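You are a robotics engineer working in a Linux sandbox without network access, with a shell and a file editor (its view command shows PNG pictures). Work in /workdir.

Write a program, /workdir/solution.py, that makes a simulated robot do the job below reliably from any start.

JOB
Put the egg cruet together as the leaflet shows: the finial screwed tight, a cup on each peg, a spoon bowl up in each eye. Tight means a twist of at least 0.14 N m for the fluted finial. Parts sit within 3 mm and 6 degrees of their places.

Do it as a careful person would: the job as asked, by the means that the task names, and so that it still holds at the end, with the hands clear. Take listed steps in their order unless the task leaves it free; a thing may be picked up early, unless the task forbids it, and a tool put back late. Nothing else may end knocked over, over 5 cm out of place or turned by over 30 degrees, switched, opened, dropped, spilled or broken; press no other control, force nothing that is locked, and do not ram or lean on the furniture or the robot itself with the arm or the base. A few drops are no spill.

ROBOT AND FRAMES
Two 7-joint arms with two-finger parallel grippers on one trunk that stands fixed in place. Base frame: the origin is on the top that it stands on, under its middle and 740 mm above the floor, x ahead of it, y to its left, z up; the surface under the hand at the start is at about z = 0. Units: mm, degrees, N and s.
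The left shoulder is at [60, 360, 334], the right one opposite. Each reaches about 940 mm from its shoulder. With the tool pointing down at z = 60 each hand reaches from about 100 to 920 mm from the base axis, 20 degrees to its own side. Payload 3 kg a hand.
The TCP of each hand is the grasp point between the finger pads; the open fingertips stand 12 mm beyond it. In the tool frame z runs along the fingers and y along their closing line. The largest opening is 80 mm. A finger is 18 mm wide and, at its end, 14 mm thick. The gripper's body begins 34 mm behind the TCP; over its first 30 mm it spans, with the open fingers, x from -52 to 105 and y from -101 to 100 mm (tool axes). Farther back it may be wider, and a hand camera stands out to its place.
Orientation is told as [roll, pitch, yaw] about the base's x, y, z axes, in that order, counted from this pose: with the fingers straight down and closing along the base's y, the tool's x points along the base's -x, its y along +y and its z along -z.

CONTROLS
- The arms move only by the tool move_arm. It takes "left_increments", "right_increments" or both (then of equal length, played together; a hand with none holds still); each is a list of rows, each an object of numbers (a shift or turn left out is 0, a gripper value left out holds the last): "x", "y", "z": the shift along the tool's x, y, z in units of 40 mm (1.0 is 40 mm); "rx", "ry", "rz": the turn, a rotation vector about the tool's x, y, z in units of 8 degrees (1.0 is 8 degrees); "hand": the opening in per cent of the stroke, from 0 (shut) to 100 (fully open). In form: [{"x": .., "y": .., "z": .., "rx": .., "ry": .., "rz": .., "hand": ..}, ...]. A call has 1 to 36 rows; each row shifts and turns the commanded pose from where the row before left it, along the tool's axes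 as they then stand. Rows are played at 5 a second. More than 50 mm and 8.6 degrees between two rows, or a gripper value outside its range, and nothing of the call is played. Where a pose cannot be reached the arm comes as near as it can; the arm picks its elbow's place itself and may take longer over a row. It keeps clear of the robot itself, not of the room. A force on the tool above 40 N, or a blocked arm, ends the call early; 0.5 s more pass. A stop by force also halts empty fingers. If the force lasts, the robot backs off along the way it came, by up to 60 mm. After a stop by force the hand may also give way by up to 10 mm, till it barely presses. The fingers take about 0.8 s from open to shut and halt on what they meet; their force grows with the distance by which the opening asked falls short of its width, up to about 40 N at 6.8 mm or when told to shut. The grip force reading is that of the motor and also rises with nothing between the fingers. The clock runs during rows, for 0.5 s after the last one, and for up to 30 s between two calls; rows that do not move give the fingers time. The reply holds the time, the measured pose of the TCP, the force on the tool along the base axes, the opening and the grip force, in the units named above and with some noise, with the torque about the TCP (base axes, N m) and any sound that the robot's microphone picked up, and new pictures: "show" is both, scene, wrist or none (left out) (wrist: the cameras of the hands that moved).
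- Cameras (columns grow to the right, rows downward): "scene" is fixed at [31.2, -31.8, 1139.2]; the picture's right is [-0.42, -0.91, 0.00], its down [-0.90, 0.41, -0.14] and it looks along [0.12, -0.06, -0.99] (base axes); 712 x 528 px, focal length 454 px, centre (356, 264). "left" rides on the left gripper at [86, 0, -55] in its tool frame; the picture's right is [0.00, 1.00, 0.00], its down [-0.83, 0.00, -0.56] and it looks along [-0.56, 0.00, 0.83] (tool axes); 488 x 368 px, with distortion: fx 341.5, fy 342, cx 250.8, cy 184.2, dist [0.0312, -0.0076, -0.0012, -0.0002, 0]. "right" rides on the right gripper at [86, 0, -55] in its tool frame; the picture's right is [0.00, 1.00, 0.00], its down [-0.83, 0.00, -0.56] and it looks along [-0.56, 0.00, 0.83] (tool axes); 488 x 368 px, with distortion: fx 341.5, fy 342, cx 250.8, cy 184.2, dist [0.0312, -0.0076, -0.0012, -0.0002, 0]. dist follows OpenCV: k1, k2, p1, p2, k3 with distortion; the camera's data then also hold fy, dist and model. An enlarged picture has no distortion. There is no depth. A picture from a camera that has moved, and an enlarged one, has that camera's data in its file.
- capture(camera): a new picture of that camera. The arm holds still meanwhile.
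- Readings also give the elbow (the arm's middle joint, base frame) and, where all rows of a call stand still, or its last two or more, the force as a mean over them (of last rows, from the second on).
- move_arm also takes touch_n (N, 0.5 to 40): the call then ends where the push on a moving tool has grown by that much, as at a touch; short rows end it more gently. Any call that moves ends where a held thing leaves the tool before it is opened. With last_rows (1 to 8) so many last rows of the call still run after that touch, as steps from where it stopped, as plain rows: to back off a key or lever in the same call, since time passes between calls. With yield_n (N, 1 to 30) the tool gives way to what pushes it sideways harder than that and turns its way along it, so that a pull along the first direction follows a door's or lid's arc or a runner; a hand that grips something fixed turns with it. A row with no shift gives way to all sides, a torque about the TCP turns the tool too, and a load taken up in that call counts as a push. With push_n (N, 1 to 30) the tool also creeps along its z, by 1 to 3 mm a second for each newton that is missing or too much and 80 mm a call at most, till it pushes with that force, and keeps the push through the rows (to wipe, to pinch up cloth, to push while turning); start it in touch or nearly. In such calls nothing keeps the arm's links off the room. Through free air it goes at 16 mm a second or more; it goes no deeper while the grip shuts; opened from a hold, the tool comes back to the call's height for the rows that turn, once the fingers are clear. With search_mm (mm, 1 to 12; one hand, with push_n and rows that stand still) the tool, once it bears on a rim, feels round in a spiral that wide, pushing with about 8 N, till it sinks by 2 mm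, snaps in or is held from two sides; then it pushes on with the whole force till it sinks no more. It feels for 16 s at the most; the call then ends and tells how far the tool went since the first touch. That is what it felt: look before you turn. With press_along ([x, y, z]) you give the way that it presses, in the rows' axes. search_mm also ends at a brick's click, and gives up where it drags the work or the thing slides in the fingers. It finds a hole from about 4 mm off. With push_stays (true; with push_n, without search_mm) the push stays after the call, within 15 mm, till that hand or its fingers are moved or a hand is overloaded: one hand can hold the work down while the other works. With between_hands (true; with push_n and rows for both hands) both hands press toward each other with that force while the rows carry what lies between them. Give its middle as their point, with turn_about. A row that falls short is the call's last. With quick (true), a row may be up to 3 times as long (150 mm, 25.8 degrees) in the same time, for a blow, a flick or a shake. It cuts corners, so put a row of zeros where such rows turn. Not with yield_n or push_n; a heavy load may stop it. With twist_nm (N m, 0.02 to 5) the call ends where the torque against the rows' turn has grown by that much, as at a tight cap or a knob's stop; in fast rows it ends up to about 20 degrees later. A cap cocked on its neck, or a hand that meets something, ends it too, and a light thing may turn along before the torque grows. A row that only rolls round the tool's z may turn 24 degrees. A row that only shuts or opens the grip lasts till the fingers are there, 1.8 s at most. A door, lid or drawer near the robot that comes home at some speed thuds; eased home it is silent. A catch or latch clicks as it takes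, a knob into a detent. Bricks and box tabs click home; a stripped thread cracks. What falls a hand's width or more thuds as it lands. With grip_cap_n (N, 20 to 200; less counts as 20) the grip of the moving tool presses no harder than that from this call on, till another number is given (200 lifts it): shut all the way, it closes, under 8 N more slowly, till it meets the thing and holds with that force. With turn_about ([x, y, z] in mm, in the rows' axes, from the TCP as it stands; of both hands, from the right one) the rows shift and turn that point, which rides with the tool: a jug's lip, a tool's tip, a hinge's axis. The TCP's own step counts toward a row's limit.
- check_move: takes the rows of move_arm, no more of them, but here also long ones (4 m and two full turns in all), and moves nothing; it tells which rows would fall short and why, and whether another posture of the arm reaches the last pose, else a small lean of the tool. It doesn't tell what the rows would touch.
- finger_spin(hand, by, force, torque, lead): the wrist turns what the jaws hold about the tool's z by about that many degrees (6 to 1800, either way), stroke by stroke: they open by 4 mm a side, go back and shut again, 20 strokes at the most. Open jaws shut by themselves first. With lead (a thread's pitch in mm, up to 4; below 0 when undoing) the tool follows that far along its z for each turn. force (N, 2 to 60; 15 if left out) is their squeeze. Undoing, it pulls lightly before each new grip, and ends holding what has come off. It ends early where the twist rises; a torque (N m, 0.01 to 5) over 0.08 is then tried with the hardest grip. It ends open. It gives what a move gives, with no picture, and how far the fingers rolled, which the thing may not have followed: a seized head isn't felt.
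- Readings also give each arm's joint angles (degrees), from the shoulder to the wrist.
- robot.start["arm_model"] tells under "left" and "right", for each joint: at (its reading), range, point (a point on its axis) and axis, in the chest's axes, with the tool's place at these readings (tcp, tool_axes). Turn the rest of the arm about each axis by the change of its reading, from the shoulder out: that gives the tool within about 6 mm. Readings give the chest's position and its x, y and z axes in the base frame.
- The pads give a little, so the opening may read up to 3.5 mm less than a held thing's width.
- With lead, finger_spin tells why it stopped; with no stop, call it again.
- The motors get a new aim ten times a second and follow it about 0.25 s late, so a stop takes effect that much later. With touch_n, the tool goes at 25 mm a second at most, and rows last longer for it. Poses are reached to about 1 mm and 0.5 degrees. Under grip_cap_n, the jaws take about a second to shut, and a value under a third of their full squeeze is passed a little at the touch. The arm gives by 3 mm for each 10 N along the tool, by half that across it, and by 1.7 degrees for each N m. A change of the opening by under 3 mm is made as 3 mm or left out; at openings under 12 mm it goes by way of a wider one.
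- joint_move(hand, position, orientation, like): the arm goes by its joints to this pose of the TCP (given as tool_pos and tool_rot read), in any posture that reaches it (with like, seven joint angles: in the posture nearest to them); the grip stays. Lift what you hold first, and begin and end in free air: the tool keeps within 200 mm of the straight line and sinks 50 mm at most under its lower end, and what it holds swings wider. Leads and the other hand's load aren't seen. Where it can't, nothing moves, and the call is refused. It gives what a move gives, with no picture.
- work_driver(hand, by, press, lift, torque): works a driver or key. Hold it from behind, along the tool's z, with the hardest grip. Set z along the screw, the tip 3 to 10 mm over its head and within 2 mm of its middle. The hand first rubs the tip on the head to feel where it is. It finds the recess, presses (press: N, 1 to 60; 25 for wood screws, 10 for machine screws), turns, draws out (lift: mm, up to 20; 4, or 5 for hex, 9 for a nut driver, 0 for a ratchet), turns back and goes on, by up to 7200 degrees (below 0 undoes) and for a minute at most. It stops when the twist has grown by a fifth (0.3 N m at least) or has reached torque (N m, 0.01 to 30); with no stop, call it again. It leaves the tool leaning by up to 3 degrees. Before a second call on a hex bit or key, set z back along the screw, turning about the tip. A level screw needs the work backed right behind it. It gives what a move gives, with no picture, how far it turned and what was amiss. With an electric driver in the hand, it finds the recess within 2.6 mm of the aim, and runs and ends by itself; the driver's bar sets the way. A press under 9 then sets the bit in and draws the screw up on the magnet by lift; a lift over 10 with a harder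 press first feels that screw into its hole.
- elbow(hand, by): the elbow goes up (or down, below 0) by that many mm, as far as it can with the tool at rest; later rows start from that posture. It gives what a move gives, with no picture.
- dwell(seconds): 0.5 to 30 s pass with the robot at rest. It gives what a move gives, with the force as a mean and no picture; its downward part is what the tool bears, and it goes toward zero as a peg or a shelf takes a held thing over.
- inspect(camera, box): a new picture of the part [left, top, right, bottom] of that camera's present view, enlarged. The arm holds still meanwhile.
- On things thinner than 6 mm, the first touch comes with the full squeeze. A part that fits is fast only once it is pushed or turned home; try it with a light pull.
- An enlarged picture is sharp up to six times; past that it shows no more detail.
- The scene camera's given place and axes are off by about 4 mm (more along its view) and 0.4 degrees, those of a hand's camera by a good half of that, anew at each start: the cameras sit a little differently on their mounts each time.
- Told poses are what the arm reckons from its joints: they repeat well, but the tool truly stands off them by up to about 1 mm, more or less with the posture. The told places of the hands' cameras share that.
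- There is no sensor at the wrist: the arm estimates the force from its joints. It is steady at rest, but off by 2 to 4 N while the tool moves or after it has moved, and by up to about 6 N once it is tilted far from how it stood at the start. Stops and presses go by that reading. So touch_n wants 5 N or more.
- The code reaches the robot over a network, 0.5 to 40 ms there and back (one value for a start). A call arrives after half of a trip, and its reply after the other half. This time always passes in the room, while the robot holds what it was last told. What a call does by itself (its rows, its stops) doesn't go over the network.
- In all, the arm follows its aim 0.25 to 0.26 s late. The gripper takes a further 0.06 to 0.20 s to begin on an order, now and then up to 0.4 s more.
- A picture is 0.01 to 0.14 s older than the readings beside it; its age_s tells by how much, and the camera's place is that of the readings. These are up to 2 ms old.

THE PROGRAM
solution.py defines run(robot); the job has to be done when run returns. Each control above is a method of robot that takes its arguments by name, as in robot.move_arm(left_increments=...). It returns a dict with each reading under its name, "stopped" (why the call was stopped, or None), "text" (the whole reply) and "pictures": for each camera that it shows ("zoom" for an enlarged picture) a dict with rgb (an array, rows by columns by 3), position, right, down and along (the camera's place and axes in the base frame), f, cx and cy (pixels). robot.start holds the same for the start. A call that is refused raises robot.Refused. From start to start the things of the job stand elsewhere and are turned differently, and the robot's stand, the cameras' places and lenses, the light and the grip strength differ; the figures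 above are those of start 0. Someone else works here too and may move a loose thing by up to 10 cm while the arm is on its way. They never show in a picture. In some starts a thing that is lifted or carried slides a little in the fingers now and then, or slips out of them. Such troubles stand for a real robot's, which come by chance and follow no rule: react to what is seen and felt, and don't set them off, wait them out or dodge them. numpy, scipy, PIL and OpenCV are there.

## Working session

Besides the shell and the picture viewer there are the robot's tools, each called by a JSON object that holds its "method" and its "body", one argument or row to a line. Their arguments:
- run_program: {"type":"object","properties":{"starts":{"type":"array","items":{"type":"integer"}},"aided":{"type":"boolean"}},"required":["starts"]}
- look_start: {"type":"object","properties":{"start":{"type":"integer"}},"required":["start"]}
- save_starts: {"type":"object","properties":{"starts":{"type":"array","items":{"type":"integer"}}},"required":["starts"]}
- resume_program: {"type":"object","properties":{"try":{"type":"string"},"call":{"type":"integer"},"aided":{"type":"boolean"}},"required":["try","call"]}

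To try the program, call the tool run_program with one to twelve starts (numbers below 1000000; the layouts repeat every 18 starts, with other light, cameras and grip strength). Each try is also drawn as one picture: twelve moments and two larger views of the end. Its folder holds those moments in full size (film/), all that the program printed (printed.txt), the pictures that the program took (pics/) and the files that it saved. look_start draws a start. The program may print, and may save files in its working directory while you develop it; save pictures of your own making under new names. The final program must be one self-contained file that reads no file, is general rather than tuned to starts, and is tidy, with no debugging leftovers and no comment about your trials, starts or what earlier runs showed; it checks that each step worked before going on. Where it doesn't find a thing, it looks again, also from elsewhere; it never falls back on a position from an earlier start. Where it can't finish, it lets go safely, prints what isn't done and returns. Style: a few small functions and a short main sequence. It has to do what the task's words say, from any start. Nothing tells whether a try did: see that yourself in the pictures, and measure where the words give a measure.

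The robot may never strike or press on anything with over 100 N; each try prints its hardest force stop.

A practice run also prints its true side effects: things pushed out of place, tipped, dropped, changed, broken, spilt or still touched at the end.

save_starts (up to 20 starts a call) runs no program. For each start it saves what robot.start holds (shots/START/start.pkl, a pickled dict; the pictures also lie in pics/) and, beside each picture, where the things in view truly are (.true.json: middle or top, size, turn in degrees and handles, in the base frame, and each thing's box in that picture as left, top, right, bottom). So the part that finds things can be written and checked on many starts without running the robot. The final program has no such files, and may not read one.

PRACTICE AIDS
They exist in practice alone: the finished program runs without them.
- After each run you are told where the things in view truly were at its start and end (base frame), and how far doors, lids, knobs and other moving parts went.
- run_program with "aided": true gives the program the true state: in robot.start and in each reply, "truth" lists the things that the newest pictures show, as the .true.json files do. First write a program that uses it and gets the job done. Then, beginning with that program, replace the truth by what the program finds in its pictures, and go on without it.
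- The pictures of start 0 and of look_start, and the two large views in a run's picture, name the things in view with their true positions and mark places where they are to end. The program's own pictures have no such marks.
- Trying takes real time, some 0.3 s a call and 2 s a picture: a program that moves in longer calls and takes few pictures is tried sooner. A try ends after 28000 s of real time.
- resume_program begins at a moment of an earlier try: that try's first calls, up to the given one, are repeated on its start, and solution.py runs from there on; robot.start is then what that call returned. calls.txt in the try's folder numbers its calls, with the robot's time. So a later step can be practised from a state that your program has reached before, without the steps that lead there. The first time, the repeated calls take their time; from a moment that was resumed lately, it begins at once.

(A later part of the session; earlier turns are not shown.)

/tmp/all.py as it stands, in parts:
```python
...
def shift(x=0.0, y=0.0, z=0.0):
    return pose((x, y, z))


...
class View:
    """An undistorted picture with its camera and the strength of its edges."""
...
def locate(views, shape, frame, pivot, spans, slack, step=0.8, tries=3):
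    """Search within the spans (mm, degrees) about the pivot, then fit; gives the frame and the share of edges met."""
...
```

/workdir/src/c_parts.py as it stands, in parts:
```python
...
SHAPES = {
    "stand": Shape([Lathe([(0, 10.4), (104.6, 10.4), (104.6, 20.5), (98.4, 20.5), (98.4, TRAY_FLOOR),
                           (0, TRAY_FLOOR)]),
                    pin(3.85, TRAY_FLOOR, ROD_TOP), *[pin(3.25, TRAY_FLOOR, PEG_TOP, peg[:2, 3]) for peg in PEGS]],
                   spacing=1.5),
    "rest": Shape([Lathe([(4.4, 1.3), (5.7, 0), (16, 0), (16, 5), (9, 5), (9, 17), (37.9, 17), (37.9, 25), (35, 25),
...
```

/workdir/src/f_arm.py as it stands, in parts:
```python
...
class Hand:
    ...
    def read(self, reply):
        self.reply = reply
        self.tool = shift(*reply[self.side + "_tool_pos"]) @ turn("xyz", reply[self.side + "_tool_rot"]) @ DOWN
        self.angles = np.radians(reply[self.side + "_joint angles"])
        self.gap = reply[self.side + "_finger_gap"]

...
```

```bash
cd /workdir && for f in build.sh mont.py dev/common.py dev/truthscene.py dev/survey1.py dev/offline.py dev/layout.py dev/lay.py dev/mech2.py dev/m3.py; do echo "=== $f"; cat $f; echo; done; ls runs
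```

```text
=== build.sh
#!/bin/bash
# usage: build.sh [extra files]; src/*.py then the extras
cd /workdir; cat src/*.py "$@" > solution.py; python3 -m py_compile solution.py

=== mont.py
import sys,cv2,numpy as np,glob
def mont(files,out,cols=2,scale=1.0,rot=False):
    ims=[]
    for f in files:
        im=cv2.imread(f) if isinstance(f,str) else f
        if rot: im=im[::-1,::-1].copy()
        if scale!=1: im=cv2.resize(im,None,fx=scale,fy=scale,interpolation=cv2.INTER_CUBIC if scale>1 else cv2.INTER_AREA)
        if isinstance(f,str): cv2.putText(im,f.split('/')[-1][:-4],(3,12),0,0.42,(0,255,255),1)
        ims.append(im)
    h=max(i.shape[0] for i in ims); w=max(i.shape[1] for i in ims)
    rows=(len(ims)+cols-1)//cols
    M=np.zeros((rows*h,cols*w,3),np.uint8)
    for k,im in enumerate(ims): M[k//cols*h:k//cols*h+im.shape[0],k%cols*w:k%cols*w+im.shape[1]]=im
    cv2.imwrite(out,M)
if __name__=='__main__':
    a=sys.argv[1:]; cols=int(a[0]); scale=float(a[1]); rot=a[2]=='r'
    mont(a[3:],'/workdir/v/m.png',cols,scale,rot)

=== dev/common.py


import pickle, time
from PIL import Image
def save(name, view):
    Image.fromarray(view.rgb[::-1, ::-1]).save(name + '.png')
    view.responses = {}
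    pickle.dump(view.__dict__, open(name + '.pkl', 'wb'))
def park(h):
    sg=1 if h.side=='left' else -1
    T=shift(250,sg*680,400)@turn('z',sg*60)@DOWN; h.swing_to(T,h.chain.postures(T[None])[0][0])
def swing(h,T):
    q,c=h.chain.postures(T[None])
    if c[0]>1: print('strain',c,np.degrees(q).round())
    h.swing_to(T,q[0])
def tool(x,y,z,yaw=0,tilt=0): return shift(x,y,z)@turn('z',yaw)@turn('y',tilt)@DOWN
def up(T,d): return shift(z=d)@T
def at_z(T,z): return shift(z=z-T[2,3])@T
def info(h,tag=''):
    r=h.reply; s=h.side
    print(tag,h.tool[:3,3].round(1),'F',r[s+'_ft_force'],'T',r[s+'_ft_torque'],'gap',h.gap,r[s+'_finger_force'],(r['stopped'] or '')[:60],r.get('sound',''))
def resumed(robot):
    for side in ('left','right'):
        if side not in robot.start.get('pictures',{}):
            robot.start.setdefault('pictures',{})[side]=robot.capture(camera=side)['pictures'][side]

=== dev/truthscene.py


KINDS={'spoon rest':'rest','cream column':'column','spoon carrier':'carrier','black collar':'collar','fluted finial':'finial','plated egg cup':'cup','egg spoon':'spoon'}
def truth_scene(H,truth,sy,ly=None):
    sc=Scene()
    sc.things+=[Thing('board',shift(355,sy,9)),Thing('stand',shift(355,sy,9)),Thing('leaflet',shift(531,sy if ly is None else ly,0))]
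    sc.things+=[Thing('spoon',shift(355,sy,9)@h) for h in RACK_HOLES]
    for t in truth:
        k=KINDS.get(t['name'])
        if k and k!='spoon':
            c=np.array(t['centre']); hh=SHAPES[k].height
            if t['tilt']<10: F=shift(c[0],c[1],t['foot_top_z'][0])@turn('z',t['yaw']+90)
            else: F=shift(*c)@turn('z',t['yaw']+t.get('off',-90))@turn('y',t['tilt'])@shift(z=-hh/2)
            sc.things.append(Thing(k,F))
    return sc

=== dev/survey1.py


def travel(sc,h,stop,lowest=240):
    tools,angles=route(sc.space(h.held),h,Stop(h.tool,h.angles),stop,lowest)
    h.go(*tools,rest=0)
    if np.abs(h.angles-angles[-1]).max()>0.35 and not h.held: h.swing_to(tools[-1],angles[-1])
    h.go(stop.tool,rest=3)
def run(robot):
    H=[Hand(robot,s) for s in ('left','right')]; sc=Scene(); h,R=H
    shots=[]; truth={}
    def wrapcall(name):
        f=getattr(robot,name)
        def g(**k):
            r=f(**k); shots.append((tag,list(r['pictures'].values())[0],h.tool,h.angles,h.gap))
            for t in r.get('truth') or []: truth[(t['name'],tuple(t['centre']))]=t
            return r
        setattr(robot,name,g)
    wrapcall('capture'); wrapcall('inspect')
    T=R.parking; travel(sc,R,Stop(T,R.chain.postures(T[None])[0][0]),380)
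    tag='first'; travel(sc,h,viewpoint(sc.space(),h,(350,0,0),520,rolls=(0,180)),380); v=h.look()
    S=shift(350,0,9); S,sh=locate([v],SHAPES['stand'],S,S,(160,280,12,0,0,0),(50,50,15,0,0,1),4.0,8); S=shift(S[0,3],S[1,3],9); sc.things.append(Thing('stand',S))
    tag='cal'; views=[]; az=heading(S[:3,3]-h.chain.shoulder)
    for side,dist in ((-100,330),(0,230),(100,280)):
        T=shift(*S[:2,3],dist-45)@turn('z',az+side)@shift(x=-15)@turn('y',12)@DOWN
        travel(sc,h,Stop(T,h.chain.postures(T[None])[0][0])); views.append(h.look())
    h.mount_error,S=calibrate(views,S); print(round(sh,2),S[:2,3].round(1),untwist(h.mount_error).round(1))
    done=set()
    for x,y in ((460,140),(460,420),(210,420),(210,140),(210,-140),(210,-420),(460,-420),(460,-140)):
        travel(sc,h,viewpoint(sc.space(),h,(x,y,0),430,rolls=(0,180,30,-30)),330); tag='survey'; v=h.look()
        for k,t in list(truth.items()):
            c=np.array(t['centre'])
            if t['name'] in KINDS and t['name']!='egg spoon' and k not in done and abs(c[0]-x)<140 and abs(c[1]-y)<170:
                done.add(k); tag=('zoom',k); h.look(c[None]+np.random.uniform(-8,8,3),45)
    pickle.dump(dict(shots=shots,stand=S,err=h.mount_error,mount=h.mount,truth=list(truth.values()),start={k:v for k,v in robot.start.items() if k!='truth'}),open('survey.pkl','wb'))

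=== dev/offline.py
import glob,json,pickle,time,sys
src=''.join(open(f).read() for f in sorted(glob.glob('/workdir/src/*.py')))+open('/workdir/dev/common.py').read()+open('/workdir/dev/truthscene.py').read()
open('/tmp/all.py','w').write(src); exec(compile(src,'/tmp/all.py','exec'))
np.set_printoptions(suppress=True,linewidth=200)
class Fake:
    def __init__(s,n): s.start=pickle.load(open(f'/workdir/shots/{n}/start.pkl','rb'))
def layout(n):
    seen={}
    for f in sorted(glob.glob(f'/workdir/shots/{n}/pics/*.true.json')):
        for t in json.load(open(f))['things']: seen[(t['name'],tuple(t['centre']))]=t
    sy=round((max(c[1] for (k,c) in seen if k=='egg spoon')+245)/20)*20
    return list(seen.values()),sy

=== dev/layout.py
exec(open('/workdir/dev/offline.py').read())
tr,sy=layout(int(sys.argv[1])); open('/workdir/dev/lay.py','w').write('\nLAYOUT=%r\n'%[{k:t[k] for k in('name','centre','yaw','tilt','foot_top_z')} for t in tr])

=== dev/lay.py

LAYOUT=[{'name': 'spoon rest', 'centre': [450.0, 140.0, 24.0], 'yaw': -90.0, 'tilt': 0, 'foot_top_z': [9.0, 39.0]}, {'name': 'cream column', 'centre': [327.0, 188.0, 29.0], 'yaw': -159.0, 'tilt': 0, 'foot_top_z': [9.0, 49.0]}, {'name': 'spoon carrier', 'centre': [450.0, -180.0, 17.0], 'yaw': -90.0, 'tilt': 0, 'foot_top_z': [9.0, 25.0]}, {'name': 'black collar', 'centre': [268.0, 375.0, 16.0], 'yaw': -136.0, 'tilt': 0, 'foot_top_z': [9.0, 23.0]}, {'name': 'plated egg cup', 'centre': [219.0, 159.0, 36.0], 'yaw': 39.0, 'tilt': 0, 'foot_top_z': [9.0, 63.0]}, {'name': 'plated egg cup', 'centre': [136.0, 104.0, 27.0], 'yaw': 3.0, 'tilt': 0, 'foot_top_z': [0.0, 54.0]}, {'name': 'plated egg cup', 'centre': [357.0, 295.0, 36.0], 'yaw': -148.0, 'tilt': 0, 'foot_top_z': [9.0, 63.0]}, {'name': 'plated egg cup', 'centre': [549.0, 306.0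, 19.0], 'yaw': 91.0, 'tilt': 84, 'foot_top_z': [-11.0, 49.0]}, {'name': 'egg spoon', 'centre': [314.0, -266.0, 65.0], 'yaw': -90.0, 'tilt': 1, 'foot_top_z': [9.0, 120.0]}, {'name': 'plated egg cup', 'centre': [440.0, 235.0, 36.0], 'yaw': -90.0, 'tilt': 0, 'foot_top_z': [9.0, 63.0]}, {'name': 'plated egg cup', 'centre': [459.0, 336.0, 36.0], 'yaw': 172.0, 'tilt': 0, 'foot_top_z': [9.0, 63.0]}, {'name': 'fluted finial', 'centre': [355.0, -180.0, 29.0], 'yaw': -90.0, 'tilt': 0, 'foot_top_z': [9.0, 49.0]}, {'name': 'cruet leaflet', 'centre': [627.0, -32.0, 133.0], 'yaw': -89.0, 'tilt': 0, 'foot_top_z': [0.0, 265.0]}, {'name': 'cruet stand', 'centre': [355.0, -20.0, 73.0], 'yaw': -90.0, 'tilt': 0, 'foot_top_z': [9.0, 137.0]}, {'name': 'cruet board', 'centre': [355.0, -20.0, 22.0], 'yaw': -90.0, 'tilt': 0, 'foot_top_z': [0.0, 44.0]}]

=== dev/mech2.py


def desc(st):
    T=st.tool; return '%s yaw %d tilt %d c %.2f'%(T[:3,3].round(),heading(np.cross(T[:3,1],UP)),np.degrees(np.arcsin(T[2,0])),st.cost)
class Mech:
    def __init__(s,robot,n,sy,ly):
        resumed(robot); s.robot=robot; s.H=[Hand(robot,x) for x in('left','right')]; s.active=None
        import json,glob
        s.sc=truth_scene(s.H,LAYOUT,sy,ly); S=s.sc.one('stand').frame; s.S=S
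        z=TRAY_FLOOR; s.seats={}
        for k in('rest','column','carrier','collar','finial'): s.seats[k]=[S@shift(z=z)]; z+=SHAPES[k].height
        s.seats['cup']=[S@p@shift(z=TRAY_FLOOR) for p in PEGS]; s.seats['spoon']=[S@e@turn('z',180)@shift(z=TRAY_FLOOR+DISH_FLOOR+DROP) for e in EYES]
    def travel(s,h,stop,lowest=240):
        tools,angles=route(s.sc.space(h.held),h,Stop(h.tool,h.angles),stop,lowest)
        h.go(*tools,rest=0); d=np.degrees(h.angles-angles[-1])
        if np.abs(d).max()>20 and not h.held: h.swing_to(tools[-1],angles[-1])
        h.go(stop.tool)
    def use(s,h):
        for o in s.H:
            if o is not h and abs(o.tool[1,3])<590:
                sg=1 if o.side=='left' else -1
                T=shift(480,sg*600,520)@turn('z',sg*30)@DOWN; s.travel(o,Stop(T,o.chain.postures(T[None])[0][0]))
    def hover(s,h,stop,d):
        T=raised(stop.tool,d); return Stop(T,h.chain.follow(stop.angles,T[None])[0][0])
    def take(s,t,tilts=None,hands=None):
        p=plan_transfer(s.sc,hands or s.H,t,s.seats[t.kind],tilts); h=p.hand; g=s.g=p.grip
        print('==',t.kind,h.side,desc(p.pick),'->',desc(p.place))
        s.use(h); s.travel(h,s.hover(h,p.pick,60)); h.grip(g.open); h.move(p.pick.tool,touch_n=8,stride=20); info(h,'at'); h.settle(p.pick.tool)
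        h.grip(0,20); info(h,'gripped'); h.held,h.hold=t,p.hold; h.go(raised(p.pick.tool,LIFT.get(t.kind,20)),stride=15)
        return p
    def put(s,p,above,name,release=True,touch=True):
        h=p.hand; t=h.held; g=s.g
        s.travel(h,s.hover(h,p.place,above),100); h.settle(raised(p.place.tool,above)); info(h,'above'); save(name+'_above',h.look(apply(h.tool@p.hold,[(0,0,-10),(0,0,t.shape.height)]),15))
        if touch: h.move(raised(p.place.tool,-3),stride=5,touch_n=6)
        else: h.move(p.place.tool,stride=5,touch_n=6)
        info(h,'down (seat %.1f)'%p.place.tool[2,3])
        t.frame=p.place.tool@p.hold; s.seats[t.kind]=[x for x in s.seats[t.kind] if apart(x,t.frame)>2]
        if release: s.release(h,name,above)
    def release(s,h,name,above):
        g=s.g; h.grip(g.width+5); info(h,'open'); h.held=None; h.go(raised(h.tool,max(above,60)),stride=15); h.grip(80); save(name+'_after',h.look())
LIFT={'spoon':45}
def goto(m,h,T,lowest=240):
    q,c=h.chain.postures(T[None]); m.travel(h,Stop(T,q[0]),lowest)
DROP=28

=== dev/m3.py
def show(h,tag,kind):
    r=h.robot.capture(camera=h.side)
    print(tag,[(t['centre'],t['yaw'],t['tilt']) for t in r['truth'] if kind in t['name'] and np.hypot(t['centre'][0]-355,t['centre'][1]+20)<100])
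def run(robot):
    m=Mech(robot,11,-20,-32); sc=m.sc; L,R=m.H
    for k in('rest','column','carrier','collar','finial'): sc.one(k).frame=m.seats[k][0]
    cups=[c for c in sc.all('cup') if lean(c.frame)<30]; cups[3].frame=m.seats['cup'][5]; cups[0].frame=m.seats['cup'][0]
    sp=sc.all('spoon')
    for t,k in zip(sp,(3,1,2)): t.frame=raised(m.seats['spoon'][k],-DROP)
    m.seats['spoon']=[m.seats['spoon'][k] for k in (0,4,5)]
    for i,(c,tilts) in enumerate(zip(sp[3:],((38,),(45,),(52,)))):
        p=m.take(c,[Grip(98,0,19.4,6,tilts,(0,180))],[R]); save('spoon%d_held'%i,R.look()); m.put(p,78-DROP,'spoon%d'%i,touch=False,release=False)
        save('spoon%d_in'%i,R.look(apply(R.tool@p.hold,[(0,0,40),(0,0,111)]),12)); m.release(R,'spoon%d'%i,60); c.frame=raised(c.frame,-DROP); show(p.hand,'spoon','egg spoon')

002_start0
003_start11
004_start11
005_start0
006_start15
007_start0
007_start15
008_start11
009_start11
010_start11
011_start11
012_start11
013_start11
014_start11
015_start11
016_start11
017_start18
017_start33
018_start18
019_start18
020_start11
```

```bash
cd /workdir && ./build.sh dev/common.py dev/truthscene.py dev/survey1.py
```

```text
(no output)
```

{"method": "run_program", "body": {
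  "starts": [18,19],
  "aided": true
}}

```text
start 18: the program ran to its end; ended at 83 s after 52 calls; force stops 0; side effects: none; picture: runs/021_start18/film.png
truly, at the start (base frame, mm): spoon rest middle [450.0, 40.0, 24.0], turned -90.0 degrees; cream column middle [356.0, 79.0, 29.0], turned 113.0 degrees; spoon carrier middle [442.0, -339.0, 17.0], turned -66.0 degrees; plated egg cup middle [273.0, 243.0, 36.0], turned 65.0 degrees; egg spoon middle [254.0, -365.0, 65.0], turned -90.0 degrees; egg spoon middle [254.0, -415.0, 65.0], turned -90.0 degrees; plated egg cup middle [438.0, 218.0, 36.0], turned -117.0 degrees; egg spoon middle [254.0, -465.0, 65.0], turned -90.0 degrees; plated egg cup middle [546.0, 273.0, 19.0], turned 4.0 degrees; egg spoon middle [314.0, -366.0, 65.0], turned -90.0 degrees; plated egg cup middle [481.0, 121.0, 36.0], turned 83.0 degrees; egg spoon middle [314.0, -415.0, 65.0], turned -90.0 degrees; plated egg cup middle [364.0, 200.0, 36.0], turned 132.0 degrees; egg spoon middle [314.0, -465.0, 65.0], turned -90.0 degrees; fluted finial middle [365.0, -328.0, 22.0], turned 37.0 degrees; cruet leaflet middle [630.0, -113.0, 133.0], turned -88.0 degrees
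truly, at the end (base frame, mm): spoon rest middle [450.0, 40.0, 24.0], turned -90.0 degrees; cream column middle [356.0, 79.0, 29.0], turned 113.0 degrees; spoon carrier middle [442.0, -339.0, 17.0], turned -66.0 degrees; plated egg cup middle [273.0, 243.0, 36.0], turned 65.0 degrees; egg spoon middle [254.0, -365.0, 65.0], turned -90.0 degrees; egg spoon middle [254.0, -415.0, 65.0], turned -90.0 degrees; plated egg cup middle [438.0, 218.0, 36.0], turned -117.0 degrees; egg spoon middle [254.0, -465.0, 65.0], turned -90.0 degrees; plated egg cup middle [546.0, 273.0, 19.0], turned 4.0 degrees; egg spoon middle [314.0, -366.0, 65.0], turned -90.0 degrees; plated egg cup middle [481.0, 121.0, 36.0], turned 83.0 degrees; egg spoon middle [314.0, -415.0, 65.0], turned -90.0 degrees; plated egg cup middle [364.0, 200.0, 36.0], turned 132.0 degrees; egg spoon middle [314.0, -465.0, 65.0], turned -90.0 degrees; fluted finial middle [365.0, -328.0, 22.0], turned 37.0 degrees; cruet stand middle [355.0, -120.0, 73.0], turned -90.0 degrees
0.72 [ 354.9 -120. ] [-0.7  0.2  2.6  0.1 -0.1 -0. ]

start 19: the program ran to its end; ended at 82 s after 51 calls; force stops 0; side effects: none; picture: runs/021_start19/film.png
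truly, at the start (base frame, mm): spoon rest middle [450.0, 40.0, 24.0], turned -90.0 degrees; cream column middle [320.0, 46.0, 29.0], turned -151.0 degrees; spoon carrier middle [446.0, -324.0, 17.0], turned -71.0 degrees; black collar middle [89.0, 146.0, 7.0], turned -158.0 degrees; plated egg cup middle [246.0, 224.0, 36.0], turned -100.0 degrees; egg spoon middle [254.0, -365.0, 65.0], turned -90.0 degrees; plated egg cup middle [107.0, 75.0, 27.0], turned 19.0 degrees; egg spoon middle [254.0, -415.0, 65.0], turned -90.0 degrees; plated egg cup middle [366.0, 123.0, 36.0], turned 175.0 degrees; egg spoon middle [254.0, -465.0, 65.0], turned -90.0 degrees; plated egg cup middle [331.0, 237.0, 36.0], turned 89.0 degrees; egg spoon middle [314.0, -366.0, 65.0], turned -90.0 degrees; plated egg cup middle [482.0, 263.0, 36.0], turned -47.0 degrees; egg spoon middle [314.0, -415.0, 65.0], turned -90.0 degrees; plated egg cup middle [400.0, 323.0, 18.0], turned -1.0 degrees; egg spoon middle [314.0, -465.0, 65.0], turned -90.0 degrees
truly, at the end (base frame, mm): spoon rest middle [450.0, 40.0, 24.0], turned -90.0 degrees; spoon carrier middle [446.0, -324.0, 17.0], turned -71.0 degrees; black collar middle [89.0, 146.0, 7.0], turned -158.0 degrees; plated egg cup middle [246.0, 224.0, 36.0], turned -100.0 degrees; egg spoon middle [254.0, -365.0, 65.0], turned -90.0 degrees; plated egg cup middle [107.0, 75.0, 27.0], turned 19.0 degrees; egg spoon middle [254.0, -415.0, 65.0], turned -90.0 degrees; plated egg cup middle [366.0, 123.0, 36.0], turned 175.0 degrees; egg spoon middle [254.0, -465.0, 65.0], turned -90.0 degrees; egg spoon middle [314.0, -366.0, 65.0], turned -90.0 degrees; egg spoon middle [314.0, -415.0, 65.0], turned -90.0 degrees; egg spoon middle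 [314.0, -465.0, 65.0], turned -90.0 degrees; fluted finial middle [355.0, -280.0, 29.0], turned -90.0 degrees; cruet stand middle [355.0, -120.0, 73.0], turned -90.0 degrees; cruet leaflet middle [628.0, -97.0, 133.0], turned -88.0 degrees; cruet board middle [355.0, -120.0, 22.0], turned -90.0 degrees
0.69 [ 354.6 -119.1] [-0.1 -0.4  1.   0.   0.   0. ]
```

```bash
cd /workdir && ls runs/021_start19 runs/021_start19/pics | head -70 && cat runs/021_start19/calls.txt | cut -c1-100 | head -60
```

```text
runs/021_start19:
calls.txt
film
film.png
pics
printed.txt
solution.py
survey.pkl

runs/021_start19/pics:
000_left.json
000_left.png
000_right.json
000_right.png
000_scene.json
000_scene.png
006_left.json
006_left.png
011_left.json
011_left.png
015_left.json
015_left.png
019_left.json
019_left.png
024_left.json
024_left.png
025_zoom.json
025_zoom.png
026_zoom.json
026_zoom.png
027_zoom.json
027_zoom.png
028_zoom.json
028_zoom.png
032_left.json
032_left.png
033_zoom.json
033_zoom.png
037_left.json
037_left.png
041_left.json
041_left.png
042_zoom.json
042_zoom.png
043_zoom.json
043_zoom.png
044_zoom.json
044_zoom.png
045_zoom.json
045_zoom.png
050_left.json
050_left.png
054_left.json
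054_left.png
058_left.json
058_left.png
059_zoom.json
059_zoom.png
063_left.json
063_left.png
1 3.0 s move_arm
2 4.4 s move_arm
3 7.2 s move_arm
4 8.5 s move_arm
5 8.5 s capture
6 19.9 s move_arm
7 21.4 s joint_move
8 22.7 s move_arm
9 22.7 s capture
10 26.6 s move_arm
11 28.2 s move_arm
12 28.2 s capture
13 32.4 s move_arm
14 33.7 s move_arm
15 33.7 s capture
16 40.3 s move_arm
17 41.8 s joint_move
18 43.1 s move_arm
19 43.1 s capture
20 43.1 s inspect
21 43.2 s inspect
22 43.2 s inspect
23 43.3 s inspect
24 46.0 s move_arm
25 47.3 s move_arm
26 47.4 s capture
27 47.4 s inspect
28 51.2 s move_arm
29 52.6 s move_arm
30 52.6 s capture
31 56.2 s move_arm
32 57.5 s move_arm
33 57.5 s capture
34 57.6 s inspect
35 57.6 s inspect
36 57.6 s inspect
37 57.7 s inspect
38 61.9 s move_arm
39 63.5 s joint_move
40 64.8 s move_arm
41 64.8 s capture
42 67.8 s move_arm
43 69.2 s move_arm
44 69.2 s capture
45 75.2 s move_arm
46 76.5 s move_arm
47 76.5 s capture
48 76.6 s inspect
49 80.4 s move_arm
50 81.7 s move_arm
51 81.7 s capture
```

```bash
cd /workdir
python3 mont.py 4 0.8 r runs/021_start19/pics/0{06,11,15,19,24,32,37,41,50,54,58,63}_left.png
```

```text
(no output)
```

View /workdir/v/m.png

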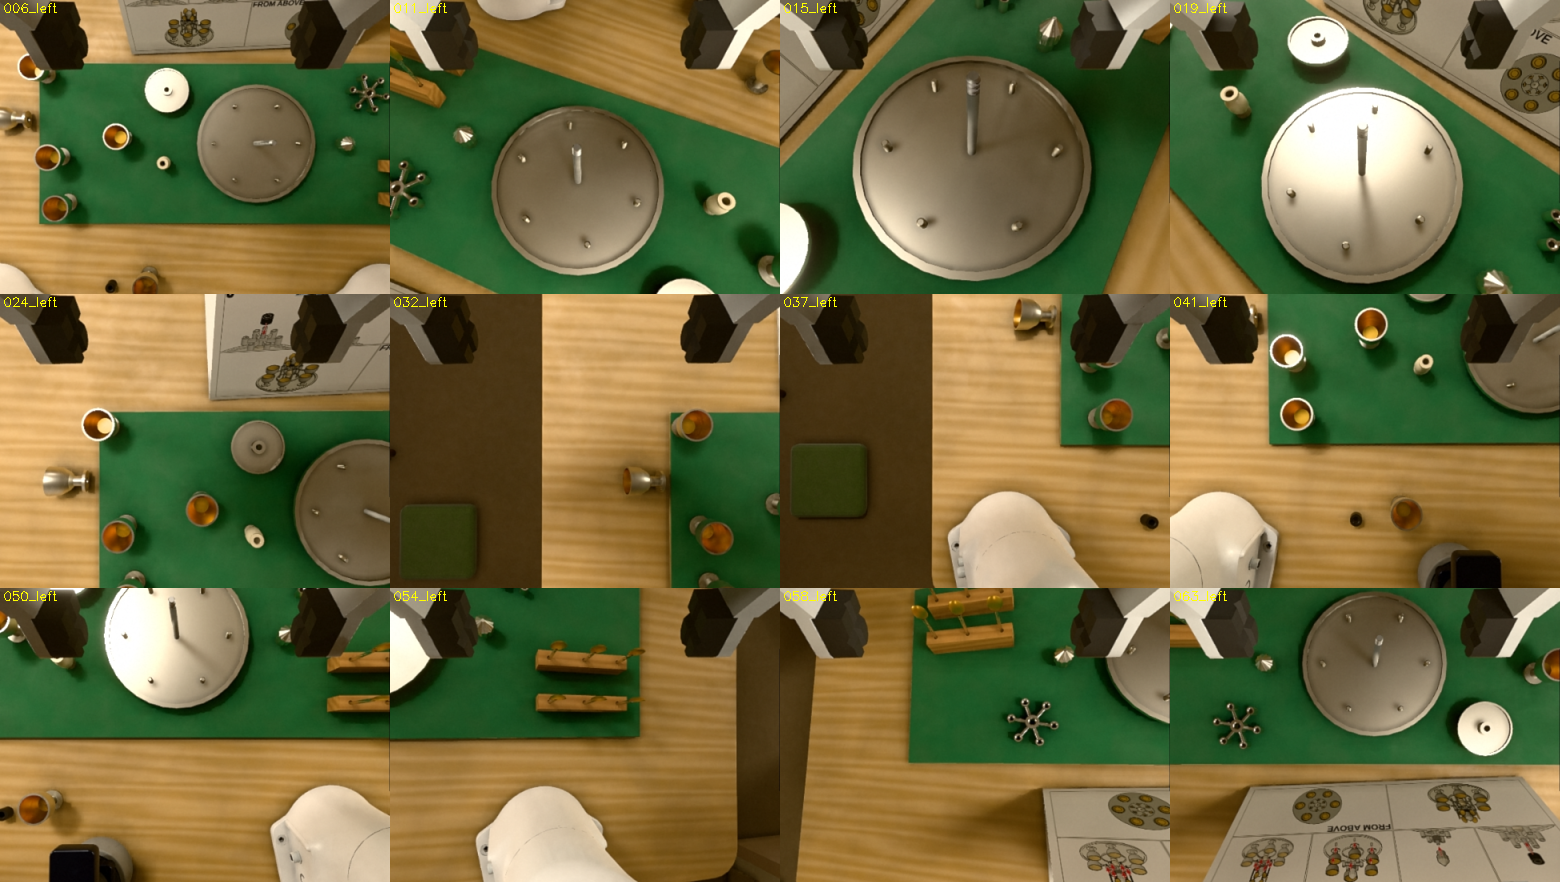

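{"method": "run_program", "body": {
  "starts": [20,21,22,23,24,25,26,27],
  "aided": true
}}

```text
start 20: the program ran to its end; ended at 83 s after 51 calls; force stops 0; side effects: none; picture: runs/022_start20/film.png
truly, at the start (base frame, mm): spoon rest middle [464.0, 38.0, 24.0], turned 93.0 degrees; cream column middle [373.0, 15.0, 29.0], turned -54.0 degrees; spoon carrier middle [482.0, -313.0, 17.0], turned 6.0 degrees; black collar middle [284.0, 141.0, 16.0], turned 59.0 degrees; plated egg cup middle [110.0, 33.0, 27.0], turned 172.0 degrees; egg spoon middle [254.0, -365.0, 65.0], turned -90.0 degrees; plated egg cup middle [219.0, 226.0, 36.0], turned -172.0 degrees; egg spoon middle [254.0, -415.0, 65.0], turned -90.0 degrees; plated egg cup middle [332.0, 103.0, 36.0], turned 95.0 degrees; egg spoon middle [254.0, -465.0, 65.0], turned -90.0 degrees; plated egg cup middle [383.0, 249.0, 36.0], turned -91.0 degrees; egg spoon middle [314.0, -366.0, 65.0], turned -90.0 degrees; plated egg cup middle [501.0, 134.0, 36.0], turned -36.0 degrees; egg spoon middle [314.0, -415.0, 65.0], turned -90.0 degrees; plated egg cup middle [322.0, 274.0, 36.0], turned -10.0 degrees; egg spoon middle [314.0, -465.0, 65.0], turned -90.0 degrees
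truly, at the end (base frame, mm): spoon rest middle [464.0, 38.0, 24.0], turned 93.0 degrees; cream column middle [373.0, 15.0, 29.0], turned -54.0 degrees; spoon carrier middle [482.0, -313.0, 17.0], turned 6.0 degrees; black collar middle [284.0, 141.0, 16.0], turned 59.0 degrees; plated egg cup middle [110.0, 33.0, 27.0], turned 172.0 degrees; egg spoon middle [254.0, -365.0, 65.0], turned -90.0 degrees; plated egg cup middle [219.0, 226.0, 36.0], turned -172.0 degrees; egg spoon middle [254.0, -415.0, 65.0], turned -90.0 degrees; plated egg cup middle [332.0, 103.0, 36.0], turned 95.0 degrees; egg spoon middle [254.0, -465.0, 65.0], turned -90.0 degrees; egg spoon middle [314.0, -366.0, 65.0], turned -90.0 degrees; plated egg cup middle [501.0, 134.0, 36.0], turned -36.0 degrees; egg spoon middle [314.0, -415.0, 65.0], turned -90.0 degrees; egg spoon middle [314.0, -465.0, 65.0], turned -90.0 degrees; fluted finial middle [494.0, -34.0, 22.0], turned 152.0 degrees; cruet stand middle [355.0, -120.0, 73.0], turned -90.0 degrees
0.65 [ 354.4 -120.1] [ 1.1  1.2  4.9  0.  -0.  -0. ]

start 21: the program did not end by itself; ended at 9 s after 5 calls; force stops 0; side effects: none; picture: runs/022_start21/film.png
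truly, at the start (base frame, mm): spoon rest middle [450.0, 40.0, 24.0], turned -90.0 degrees; cream column middle [328.0, 49.0, 29.0], turned 47.0 degrees; spoon carrier middle [450.0, -280.0, 17.0], turned -90.0 degrees; black collar middle [186.0, 244.0, 9.0], turned -85.0 degrees; plated egg cup middle [174.0, 2.0, 27.0], turned 109.0 degrees; egg spoon middle [254.0, -365.0, 65.0], turned -90.0 degrees; plated egg cup middle [130.0, 94.0, 27.0], turned -132.0 degrees; egg spoon middle [254.0, -415.0, 65.0], turned -90.0 degrees; plated egg cup middle [350.0, 135.0, 36.0], turned -90.0 degrees; egg spoon middle [254.0, -465.0, 65.0], turned -90.0 degrees; plated egg cup middle [492.0, 197.0, 36.0], turned -163.0 degrees; egg spoon middle [314.0, -366.0, 65.0], turned -90.0 degrees; plated egg cup middle [501.0, 275.0, 36.0], turned -23.0 degrees; egg spoon middle [314.0, -415.0, 65.0], turned -90.0 degrees; plated egg cup middle [417.0, 250.0, 36.0], turned 144.0 degrees; egg spoon middle [314.0, -465.0, 65.0], turned -90.0 degrees
truly, at the end (base frame, mm): spoon rest middle [450.0, 40.0, 24.0], turned -90.0 degrees; cream column middle [328.0, 49.0, 29.0], turned 47.0 degrees; spoon carrier middle [450.0, -280.0, 17.0], turned -90.0 degrees; black collar middle [186.0, 244.0, 9.0], turned -85.0 degrees; plated egg cup middle [174.0, 2.0, 27.0], turned 109.0 degrees; egg spoon middle [254.0, -365.0, 65.0], turned -90.0 degrees; plated egg cup middle [130.0, 94.0, 27.0], turned -132.0 degrees; egg spoon middle [254.0, -415.0, 65.0], turned -90.0 degrees; plated egg cup middle [350.0, 135.0, 36.0], turned -90.0 degrees; egg spoon middle [254.0, -465.0, 65.0], turned -90.0 degrees; plated egg cup middle [492.0, 197.0, 36.0], turned -163.0 degrees; egg spoon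 middle [314.0, -366.0, 65.0], turned -90.0 degrees; plated egg cup middle [501.0, 275.0, 36.0], turned -23.0 degrees; egg spoon middle [314.0, -415.0, 65.0], turned -90.0 degrees; plated egg cup middle [417.0, 250.0, 36.0], turned 144.0 degrees; egg spoon middle [314.0, -465.0, 65.0], turned -90.0 degrees

start 22: the program did not end by itself; ended at 9 s after 5 calls; force stops 0; side effects: none; picture: runs/022_start22/film.png
truly, at the start (base frame, mm): spoon rest middle [450.0, 40.0, 24.0], turned -90.0 degrees; cream column middle [381.0, 8.0, 29.0], turned -87.0 degrees; spoon carrier middle [462.0, -338.0, 17.0], turned 93.0 degrees; black collar middle [210.0, 96.0, 16.0], turned -118.0 degrees; plated egg cup middle [267.0, 186.0, 36.0], turned 126.0 degrees; egg spoon middle [254.0, -365.0, 65.0], turned -90.0 degrees; plated egg cup middle [120.0, 245.0, 27.0], turned 70.0 degrees; egg spoon middle [254.0, -415.0, 65.0], turned -90.0 degrees; plated egg cup middle [343.0, 156.0, 36.0], turned -32.0 degrees; egg spoon middle [254.0, -465.0, 65.0], turned -90.0 degrees; plated egg cup middle [550.0, 279.0, 19.0], turned 96.0 degrees; egg spoon middle [314.0, -366.0, 65.0], turned -90.0 degrees; plated egg cup middle [421.0, 151.0, 36.0], turned 42.0 degrees; egg spoon middle [314.0, -415.0, 65.0], turned -90.0 degrees; plated egg cup middle [406.0, 233.0, 36.0], turned 80.0 degrees; egg spoon middle [314.0, -465.0, 65.0], turned -90.0 degrees
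truly, at the end (base frame, mm): spoon rest middle [450.0, 40.0, 24.0], turned -90.0 degrees; cream column middle [381.0, 8.0, 29.0], turned -87.0 degrees; spoon carrier middle [462.0, -338.0, 17.0], turned 93.0 degrees; black collar middle [210.0, 96.0, 16.0], turned -118.0 degrees; plated egg cup middle [267.0, 186.0, 36.0], turned 126.0 degrees; egg spoon middle [254.0, -365.0, 65.0], turned -90.0 degrees; plated egg cup middle [120.0, 245.0, 27.0], turned 70.0 degrees; egg spoon middle [254.0, -415.0, 65.0], turned -90.0 degrees; plated egg cup middle [343.0, 156.0, 36.0], turned -32.0 degrees; egg spoon middle [254.0, -465.0, 65.0], turned -90.0 degrees; plated egg cup middle [550.0, 279.0, 19.0], turned 96.0 degrees; egg spoon middle [314.0, -366.0, 65.0], turned -90.0 degrees; plated egg cup middle [421.0, 151.0, 36.0], turned 42.0 degrees; egg spoon middle [314.0, -415.0, 65.0], turned -90.0 degrees; plated egg cup middle [406.0, 233.0, 36.0], turned 80.0 degrees; egg spoon middle [314.0, -465.0, 65.0], turned -90.0 degrees

start 23: the program ran to its end; ended at 82 s after 51 calls; force stops 0; side effects: none; picture: runs/022_start23/film.png
truly, at the start (base frame, mm): spoon rest middle [450.0, 140.0, 24.0], turned -90.0 degrees; cream column middle [488.0, 55.0, 29.0], turned -43.0 degrees; spoon carrier middle [429.0, -236.0, 17.0], turned 88.0 degrees; black collar middle [155.0, 238.0, 7.0], turned -164.0 degrees; plated egg cup middle [284.0, 187.0, 36.0], turned 31.0 degrees; egg spoon middle [254.0, -265.0, 65.0], turned -90.0 degrees; plated egg cup middle [269.0, 360.0, 36.0], turned -165.0 degrees; egg spoon middle [254.0, -315.0, 65.0], turned -90.0 degrees; plated egg cup middle [549.0, 223.0, 18.0], turned -94.0 degrees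; egg spoon middle [254.0, -365.0, 65.0], turned -90.0 degrees; plated egg cup middle [334.0, 292.0, 36.0], turned -176.0 degrees; egg spoon middle [314.0, -266.0, 65.0], turned -90.0 degrees; plated egg cup middle [400.0, 280.0, 36.0], turned 34.0 degrees; egg spoon middle [314.0, -315.0, 65.0], turned -90.0 degrees; plated egg cup middle [402.0, 355.0, 36.0], turned -178.0 degrees; egg spoon middle [314.0, -365.0, 65.0], turned -90.0 degrees
truly, at the end (base frame, mm): spoon rest middle [450.0, 140.0, 24.0], turned -90.0 degrees; cream column middle [488.0, 55.0, 29.0], turned -43.0 degrees; spoon carrier middle [429.0, -236.0, 17.0], turned 88.0 degrees; plated egg cup middle [284.0, 187.0, 36.0], turned 31.0 degrees; egg spoon middle [254.0, -265.0, 65.0], turned -90.0 degrees; egg spoon middle [254.0, -315.0, 65.0], turned -90.0 degrees; plated egg cup middle [549.0, 223.0, 18.0], turned -94.0 degrees; egg spoon middle [254.0, -365.0, 65.0], turned -90.0 degrees; egg spoon middle [314.0, -266.0, 65.0], turned -90.0 degrees; egg spoon middle [314.0, -365.0, 65.0], turned -90.0 degrees; fluted finial middle [497.0, -115.0, 22.0], turned 38.0 degrees; cruet stand middle [355.0, -20.0, 73.0], turned -90.0 degrees; cruet leaflet middle [630.0, -20.0, 133.0], turned -90.0 degrees; cruet board middle [355.0, -20.0, 22.0], turned -90.0 degrees
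0.54 [355.3 -20.8] [ 1.5 -1.7  3.8  0.1  0.1  0. ]

start 24: the program did not end by itself; ended at 9 s after 5 calls; force stops 0; side effects: none; picture: runs/022_start24/film.png
truly, at the start (base frame, mm): spoon rest middle [450.0, 40.0, 24.0], turned -90.0 degrees; cream column middle [375.0, 68.0, 29.0], turned -19.0 degrees; spoon carrier middle [434.0, -321.0, 17.0], turned -151.0 degrees; black collar middle [274.0, 7.0, 16.0], turned 8.0 degrees; egg spoon middle [254.0, -365.0, 65.0], turned -90.0 degrees; egg spoon middle [254.0, -415.0, 65.0], turned -90.0 degrees; plated egg cup middle [374.0, 324.0, 19.0], turned -10.0 degrees; egg spoon middle [254.0, -465.0, 65.0], turned -90.0 degrees; plated egg cup middle [350.0, 220.0, 36.0], turned -90.0 degrees; egg spoon middle [314.0, -366.0, 65.0], turned -90.0 degrees; plated egg cup middle [476.0, 325.0, 19.0], turned 3.0 degrees; egg spoon middle [314.0, -415.0, 65.0], turned -90.0 degrees; plated egg cup middle [535.0, 177.0, 19.0], turned -77.0 degrees; egg spoon middle [314.0, -465.0, 65.0], turned -90.0 degrees; fluted finial middle [335.0, -298.0, 22.0], turned 110.0 degrees; cruet leaflet middle [630.0, -120.0, 133.0], turned -90.0 degrees
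truly, at the end (base frame, mm): spoon rest middle [450.0, 40.0, 24.0], turned -90.0 degrees; cream column middle [375.0, 68.0, 29.0], turned -19.0 degrees; spoon carrier middle [434.0, -321.0, 17.0], turned -151.0 degrees; black collar middle [274.0, 7.0, 16.0], turned 8.0 degrees; plated egg cup middle [214.0, 45.0, 36.0], turned -30.0 degrees; egg spoon middle [254.0, -365.0, 65.0], turned -90.0 degrees; plated egg cup middle [244.0, 266.0, 36.0], turned -77.0 degrees; egg spoon middle [254.0, -415.0, 65.0], turned -90.0 degrees; plated egg cup middle [374.0, 324.0, 19.0], turned -10.0 degrees; egg spoon middle [254.0, -465.0, 65.0], turned -90.0 degrees; plated egg cup middle [350.0, 220.0, 36.0], turned -90.0 degrees; egg spoon middle [314.0, -366.0, 65.0], turned -90.0 degrees; plated egg cup middle [476.0, 325.0, 19.0], turned 3.0 degrees; egg spoon middle [314.0, -415.0, 65.0], turned -90.0 degrees; plated egg cup middle [535.0, 177.0, 19.0], turned -77.0 degrees; egg spoon middle [314.0, -465.0, 65.0], turned -90.0 degrees

start 25: the program ran to its end; ended at 81 s after 52 calls; force stops 0; side effects: none; picture: runs/022_start25/film.png
truly, at the start (base frame, mm): spoon rest middle [450.0, 40.0, 24.0], turned -90.0 degrees; cream column middle [349.0, 55.0, 29.0], turned 83.0 degrees; spoon carrier middle [476.0, -336.0, 17.0], turned -87.0 degrees; black collar middle [119.0, -1.0, 7.0], turned 44.0 degrees; plated egg cup middle [137.0, 74.0, 27.0], turned -62.0 degrees; egg spoon middle [254.0, -365.0, 65.0], turned -90.0 degrees; egg spoon middle [254.0, -415.0, 65.0], turned -90.0 degrees; plated egg cup middle [549.0, 173.0, 18.0], turned -88.0 degrees; egg spoon middle [254.0, -465.0, 65.0], turned -90.0 degrees; plated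 egg cup middle [319.0, 241.0, 36.0], turned -70.0 degrees; egg spoon middle [314.0, -366.0, 65.0], turned -90.0 degrees; plated egg cup middle [398.0, 155.0, 36.0], turned -13.0 degrees; egg spoon middle [314.0, -415.0, 65.0], turned -90.0 degrees; plated egg cup middle [488.0, 316.0, 19.0], turned -39.0 degrees; egg spoon middle [314.0, -465.0, 65.0], turned -90.0 degrees; fluted finial middle [325.0, -315.0, 22.0], turned 85.0 degrees
truly, at the end (base frame, mm): spoon rest middle [450.0, 40.0, 24.0], turned -90.0 degrees; cream column middle [349.0, 55.0, 29.0], turned 83.0 degrees; spoon carrier middle [476.0, -336.0, 17.0], turned -87.0 degrees; black collar middle [119.0, -1.0, 7.0], turned 44.0 degrees; plated egg cup middle [137.0, 74.0, 27.0], turned -62.0 degrees; egg spoon middle [254.0, -365.0, 65.0], turned -90.0 degrees; plated egg cup middle [214.0, 13.0, 36.0], turned 179.0 degrees; egg spoon middle [254.0, -415.0, 65.0], turned -90.0 degrees; plated egg cup middle [549.0, 173.0, 18.0], turned -88.0 degrees; egg spoon middle [254.0, -465.0, 65.0], turned -90.0 degrees; egg spoon middle [314.0, -366.0, 65.0], turned -90.0 degrees; plated egg cup middle [398.0, 155.0, 36.0], turned -13.0 degrees; egg spoon middle [314.0, -415.0, 65.0], turned -90.0 degrees; plated egg cup middle [488.0, 316.0, 19.0], turned -39.0 degrees; egg spoon middle [314.0, -465.0, 65.0], turned -90.0 degrees; fluted finial middle [325.0, -315.0, 22.0], turned 85.0 degrees
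0.67 [ 354.  -119.4] [-2.   1.4  5.  -0.   0.1  0.1]

start 26: the program ran to its end; ended at 81 s after 51 calls; force stops 0; side effects: none; picture: runs/022_start26/film.png
truly, at the start (base frame, mm): spoon rest middle [450.0, 140.0, 24.0], turned -90.0 degrees; cream column middle [330.0, 148.0, 29.0], turned -144.0 degrees; spoon carrier middle [472.0, -210.0, 17.0], turned 3.0 degrees; black collar middle [257.0, 199.0, 16.0], turned -81.0 degrees; plated egg cup middle [166.0, 136.0, 27.0], turned 26.0 degrees; egg spoon middle [254.0, -265.0, 65.0], turned -90.0 degrees; plated egg cup middle [245.0, 356.0, 36.0], turned -147.0 degrees; egg spoon middle [254.0, -315.0, 65.0], turned -90.0 degrees; plated egg cup middle [354.0, 212.0, 36.0], turned 171.0 degrees; egg spoon middle [254.0, -365.0, 65.0], turned -90.0 degrees; plated egg cup middle [394.0, 354.0, 36.0], turned 174.0 degrees; egg spoon middle [314.0, -266.0, 65.0], turned -90.0 degrees; plated egg cup middle [487.0, 235.0, 36.0], turned 130.0 degrees; egg spoon middle [314.0, -315.0, 65.0], turned -90.0 degrees; plated egg cup middle [536.0, 261.0, 19.0], turned 51.0 degrees; egg spoon middle [314.0, -365.0, 65.0], turned -90.0 degrees
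truly, at the end (base frame, mm): spoon rest middle [450.0, 140.0, 24.0], turned -90.0 degrees; cream column middle [330.0, 148.0, 29.0], turned -144.0 degrees; spoon carrier middle [472.0, -210.0, 17.0], turned 3.0 degrees; black collar middle [257.0, 199.0, 16.0], turned -81.0 degrees; plated egg cup middle [166.0, 136.0, 27.0], turned 26.0 degrees; egg spoon middle [254.0, -265.0, 65.0], turned -90.0 degrees; plated egg cup middle [245.0, 356.0, 36.0], turned -147.0 degrees; egg spoon middle [254.0, -315.0, 65.0], turned -90.0 degrees; egg spoon middle [254.0, -365.0, 65.0], turned -90.0 degrees; egg spoon middle [314.0, -266.0, 65.0], turned -90.0 degrees; egg spoon middle [314.0, -315.0, 65.0], turned -90.0 degrees; plated egg cup middle [536.0, 261.0, 19.0], turned 51.0 degrees; egg spoon middle [314.0, -365.0, 65.0], turned -90.0 degrees; fluted finial middle [364.0, -181.0, 22.0], turned -4.0 degrees; cruet leaflet middle [628.0, -56.0, 133.0], turned -88.0 degrees; cruet stand middle [355.0, -20.0, 73.0], turned -90.0 degrees
0.59 [354.8 -20. ] [-1.8 -0.5  3.4 -0.1  0.3  0.1]

start 27: the program ran to its end; ended at 83 s after 51 calls; force stops 0; side effects: none; picture: runs/022_start27/film.png
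truly, at the start (base frame, mm): spoon rest middle [471.0, 58.0, 24.0], turned 162.0 degrees; cream column middle [381.0, 39.0, 29.0], turned -20.0 degrees; spoon carrier middle [439.0, -284.0, 17.0], turned -135.0 degrees; black collar middle [236.0, 78.0, 16.0], turned -84.0 degrees; plated egg cup middle [229.0, 276.0, 36.0], turned 178.0 degrees; egg spoon middle [254.0, -365.0, 65.0], turned -90.0 degrees; plated egg cup middle [142.0, 157.0, 27.0], turned -148.0 degrees; egg spoon middle [254.0, -415.0, 65.0], turned -90.0 degrees; plated egg cup middle [331.0, 150.0, 36.0], turned 2.0 degrees; egg spoon middle [254.0, -465.0, 65.0], turned -90.0 degrees; plated egg cup middle [421.0, 322.0, 19.0], turned 25.0 degrees; egg spoon middle [314.0, -366.0, 65.0], turned -90.0 degrees; plated egg cup middle [312.0, 55.0, 36.0], turned -175.0 degrees; egg spoon middle [314.0, -415.0, 65.0], turned -90.0 degrees; plated egg cup middle [354.0, 278.0, 36.0], turned 79.0 degrees; egg spoon middle [314.0, -465.0, 65.0], turned -90.0 degrees
truly, at the end (base frame, mm): spoon rest middle [471.0, 58.0, 24.0], turned 162.0 degrees; cream column middle [381.0, 39.0, 29.0], turned -20.0 degrees; spoon carrier middle [439.0, -284.0, 17.0], turned -135.0 degrees; black collar middle [236.0, 78.0, 16.0], turned -84.0 degrees; plated egg cup middle [229.0, 276.0, 36.0], turned 178.0 degrees; egg spoon middle [254.0, -365.0, 65.0], turned -90.0 degrees; plated egg cup middle [142.0, 157.0, 27.0], turned -148.0 degrees; egg spoon middle [254.0, -415.0, 65.0], turned -90.0 degrees; plated egg cup middle [331.0, 150.0, 36.0], turned 2.0 degrees; egg spoon middle [254.0, -465.0, 65.0], turned -90.0 degrees; plated egg cup middle [421.0, 322.0, 19.0], turned 25.0 degrees; egg spoon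 middle [314.0, -366.0, 65.0], turned -90.0 degrees; plated egg cup middle [312.0, 55.0, 36.0], turned -175.0 degrees; egg spoon middle [314.0, -415.0, 65.0], turned -90.0 degrees; plated egg cup middle [354.0, 278.0, 36.0], turned 79.0 degrees; egg spoon middle [314.0, -465.0, 65.0], turned -90.0 degrees
0.67 [ 354.8 -120.6] [-1.   0.9  1.2  0.   0.2  0.1]
```

```bash
cd /workdir && for s in 21 22 24; do tail -5 runs/022_start$s/printed.txt; ls runs/022_start$s; done; python3 mont.py 3 1 r runs/022_start2{1,2,4}/pics/006_left.png
```

```text
calls.txt
film
film.png
pics
printed.txt
solution.py
calls.txt
film
film.png
pics
printed.txt
solution.py
calls.txt
film
film.png
pics
printed.txt
solution.py
```

View /workdir/v/m.png

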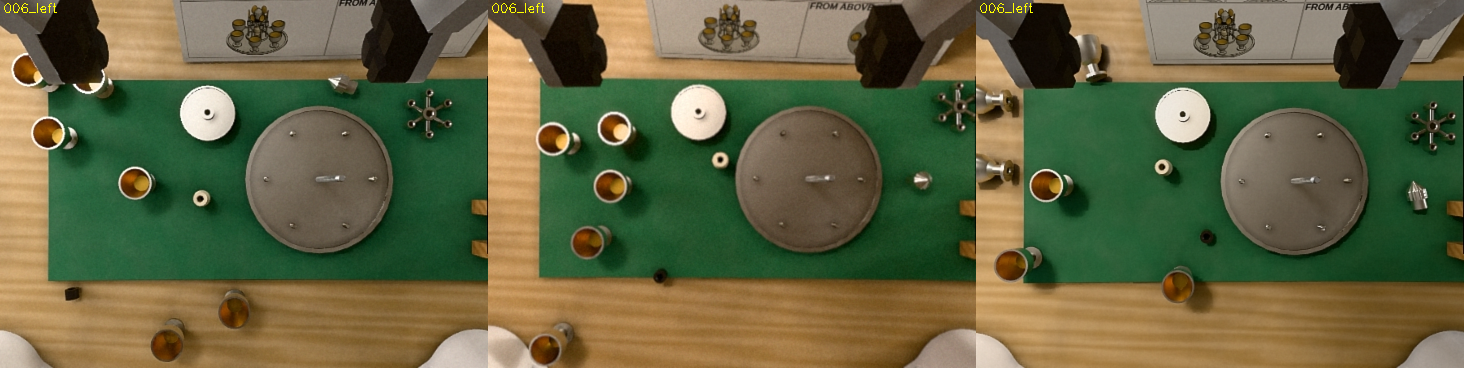

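```bash
cd /workdir && free -m && cat runs/022_start21/pics/006_left.json | head -c 700; echo; cat > /tmp/t1.py <<'E'
exec(open('/workdir/dev/offline.py').read())
import resource
def pic(path):
    d=json.load(open(path+'.json')); d['rgb']=np.array(Image.open(path+'.png').convert('RGB')); return d
for s in (21,22,24):
    v=View(pic(f'/workdir/runs/022_start{s}/pics/006_left')); t=time.time()
    S=shift(350,0,9); S,sh=locate([v],SHAPES['stand'],S,S,(160,280,12,0,0,0),(50,50,15,0,0,1),4.0,8)
    print(S[:3,3],sh,time.time()-t,resource.getrusage(resource.RUSAGE_SELF).ru_maxrss/1e3,'MB')
E
python3 /tmp/t1.py
```

```text
               total        used        free      shared  buff/cache   available
Mem:            3984         337        3449          13         416        3646
Swap:              0           0           0
{"position": [350.4, 0.3, 519.2], "right": [-0.0004, 1.0, -0.0027], "down": [1.0, 0.0004, -0.001], "along": [-0.001, -0.0027, -1.0], "f": 341.5, "cx": 250.8, "cy": 184.2, "fy": 342.0, "dist": [0.0312, -0.0076, -0.0012, -0.0002, 0], "model": "radial", "age_s": 0.053}
[ 356.26881115 -116.84914746   15.33168324] 0.6807829878662646 3.4944682121276855 1710.02 MB
[ 355.94242918 -119.86848264   14.11654411] 0.5738817958385766 2.7097713947296143 1734.144 MB
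[ 354.5011406  -115.67207196   15.15223296] 0.6740191243892266 2.808222532272339 1734.144 MB
```

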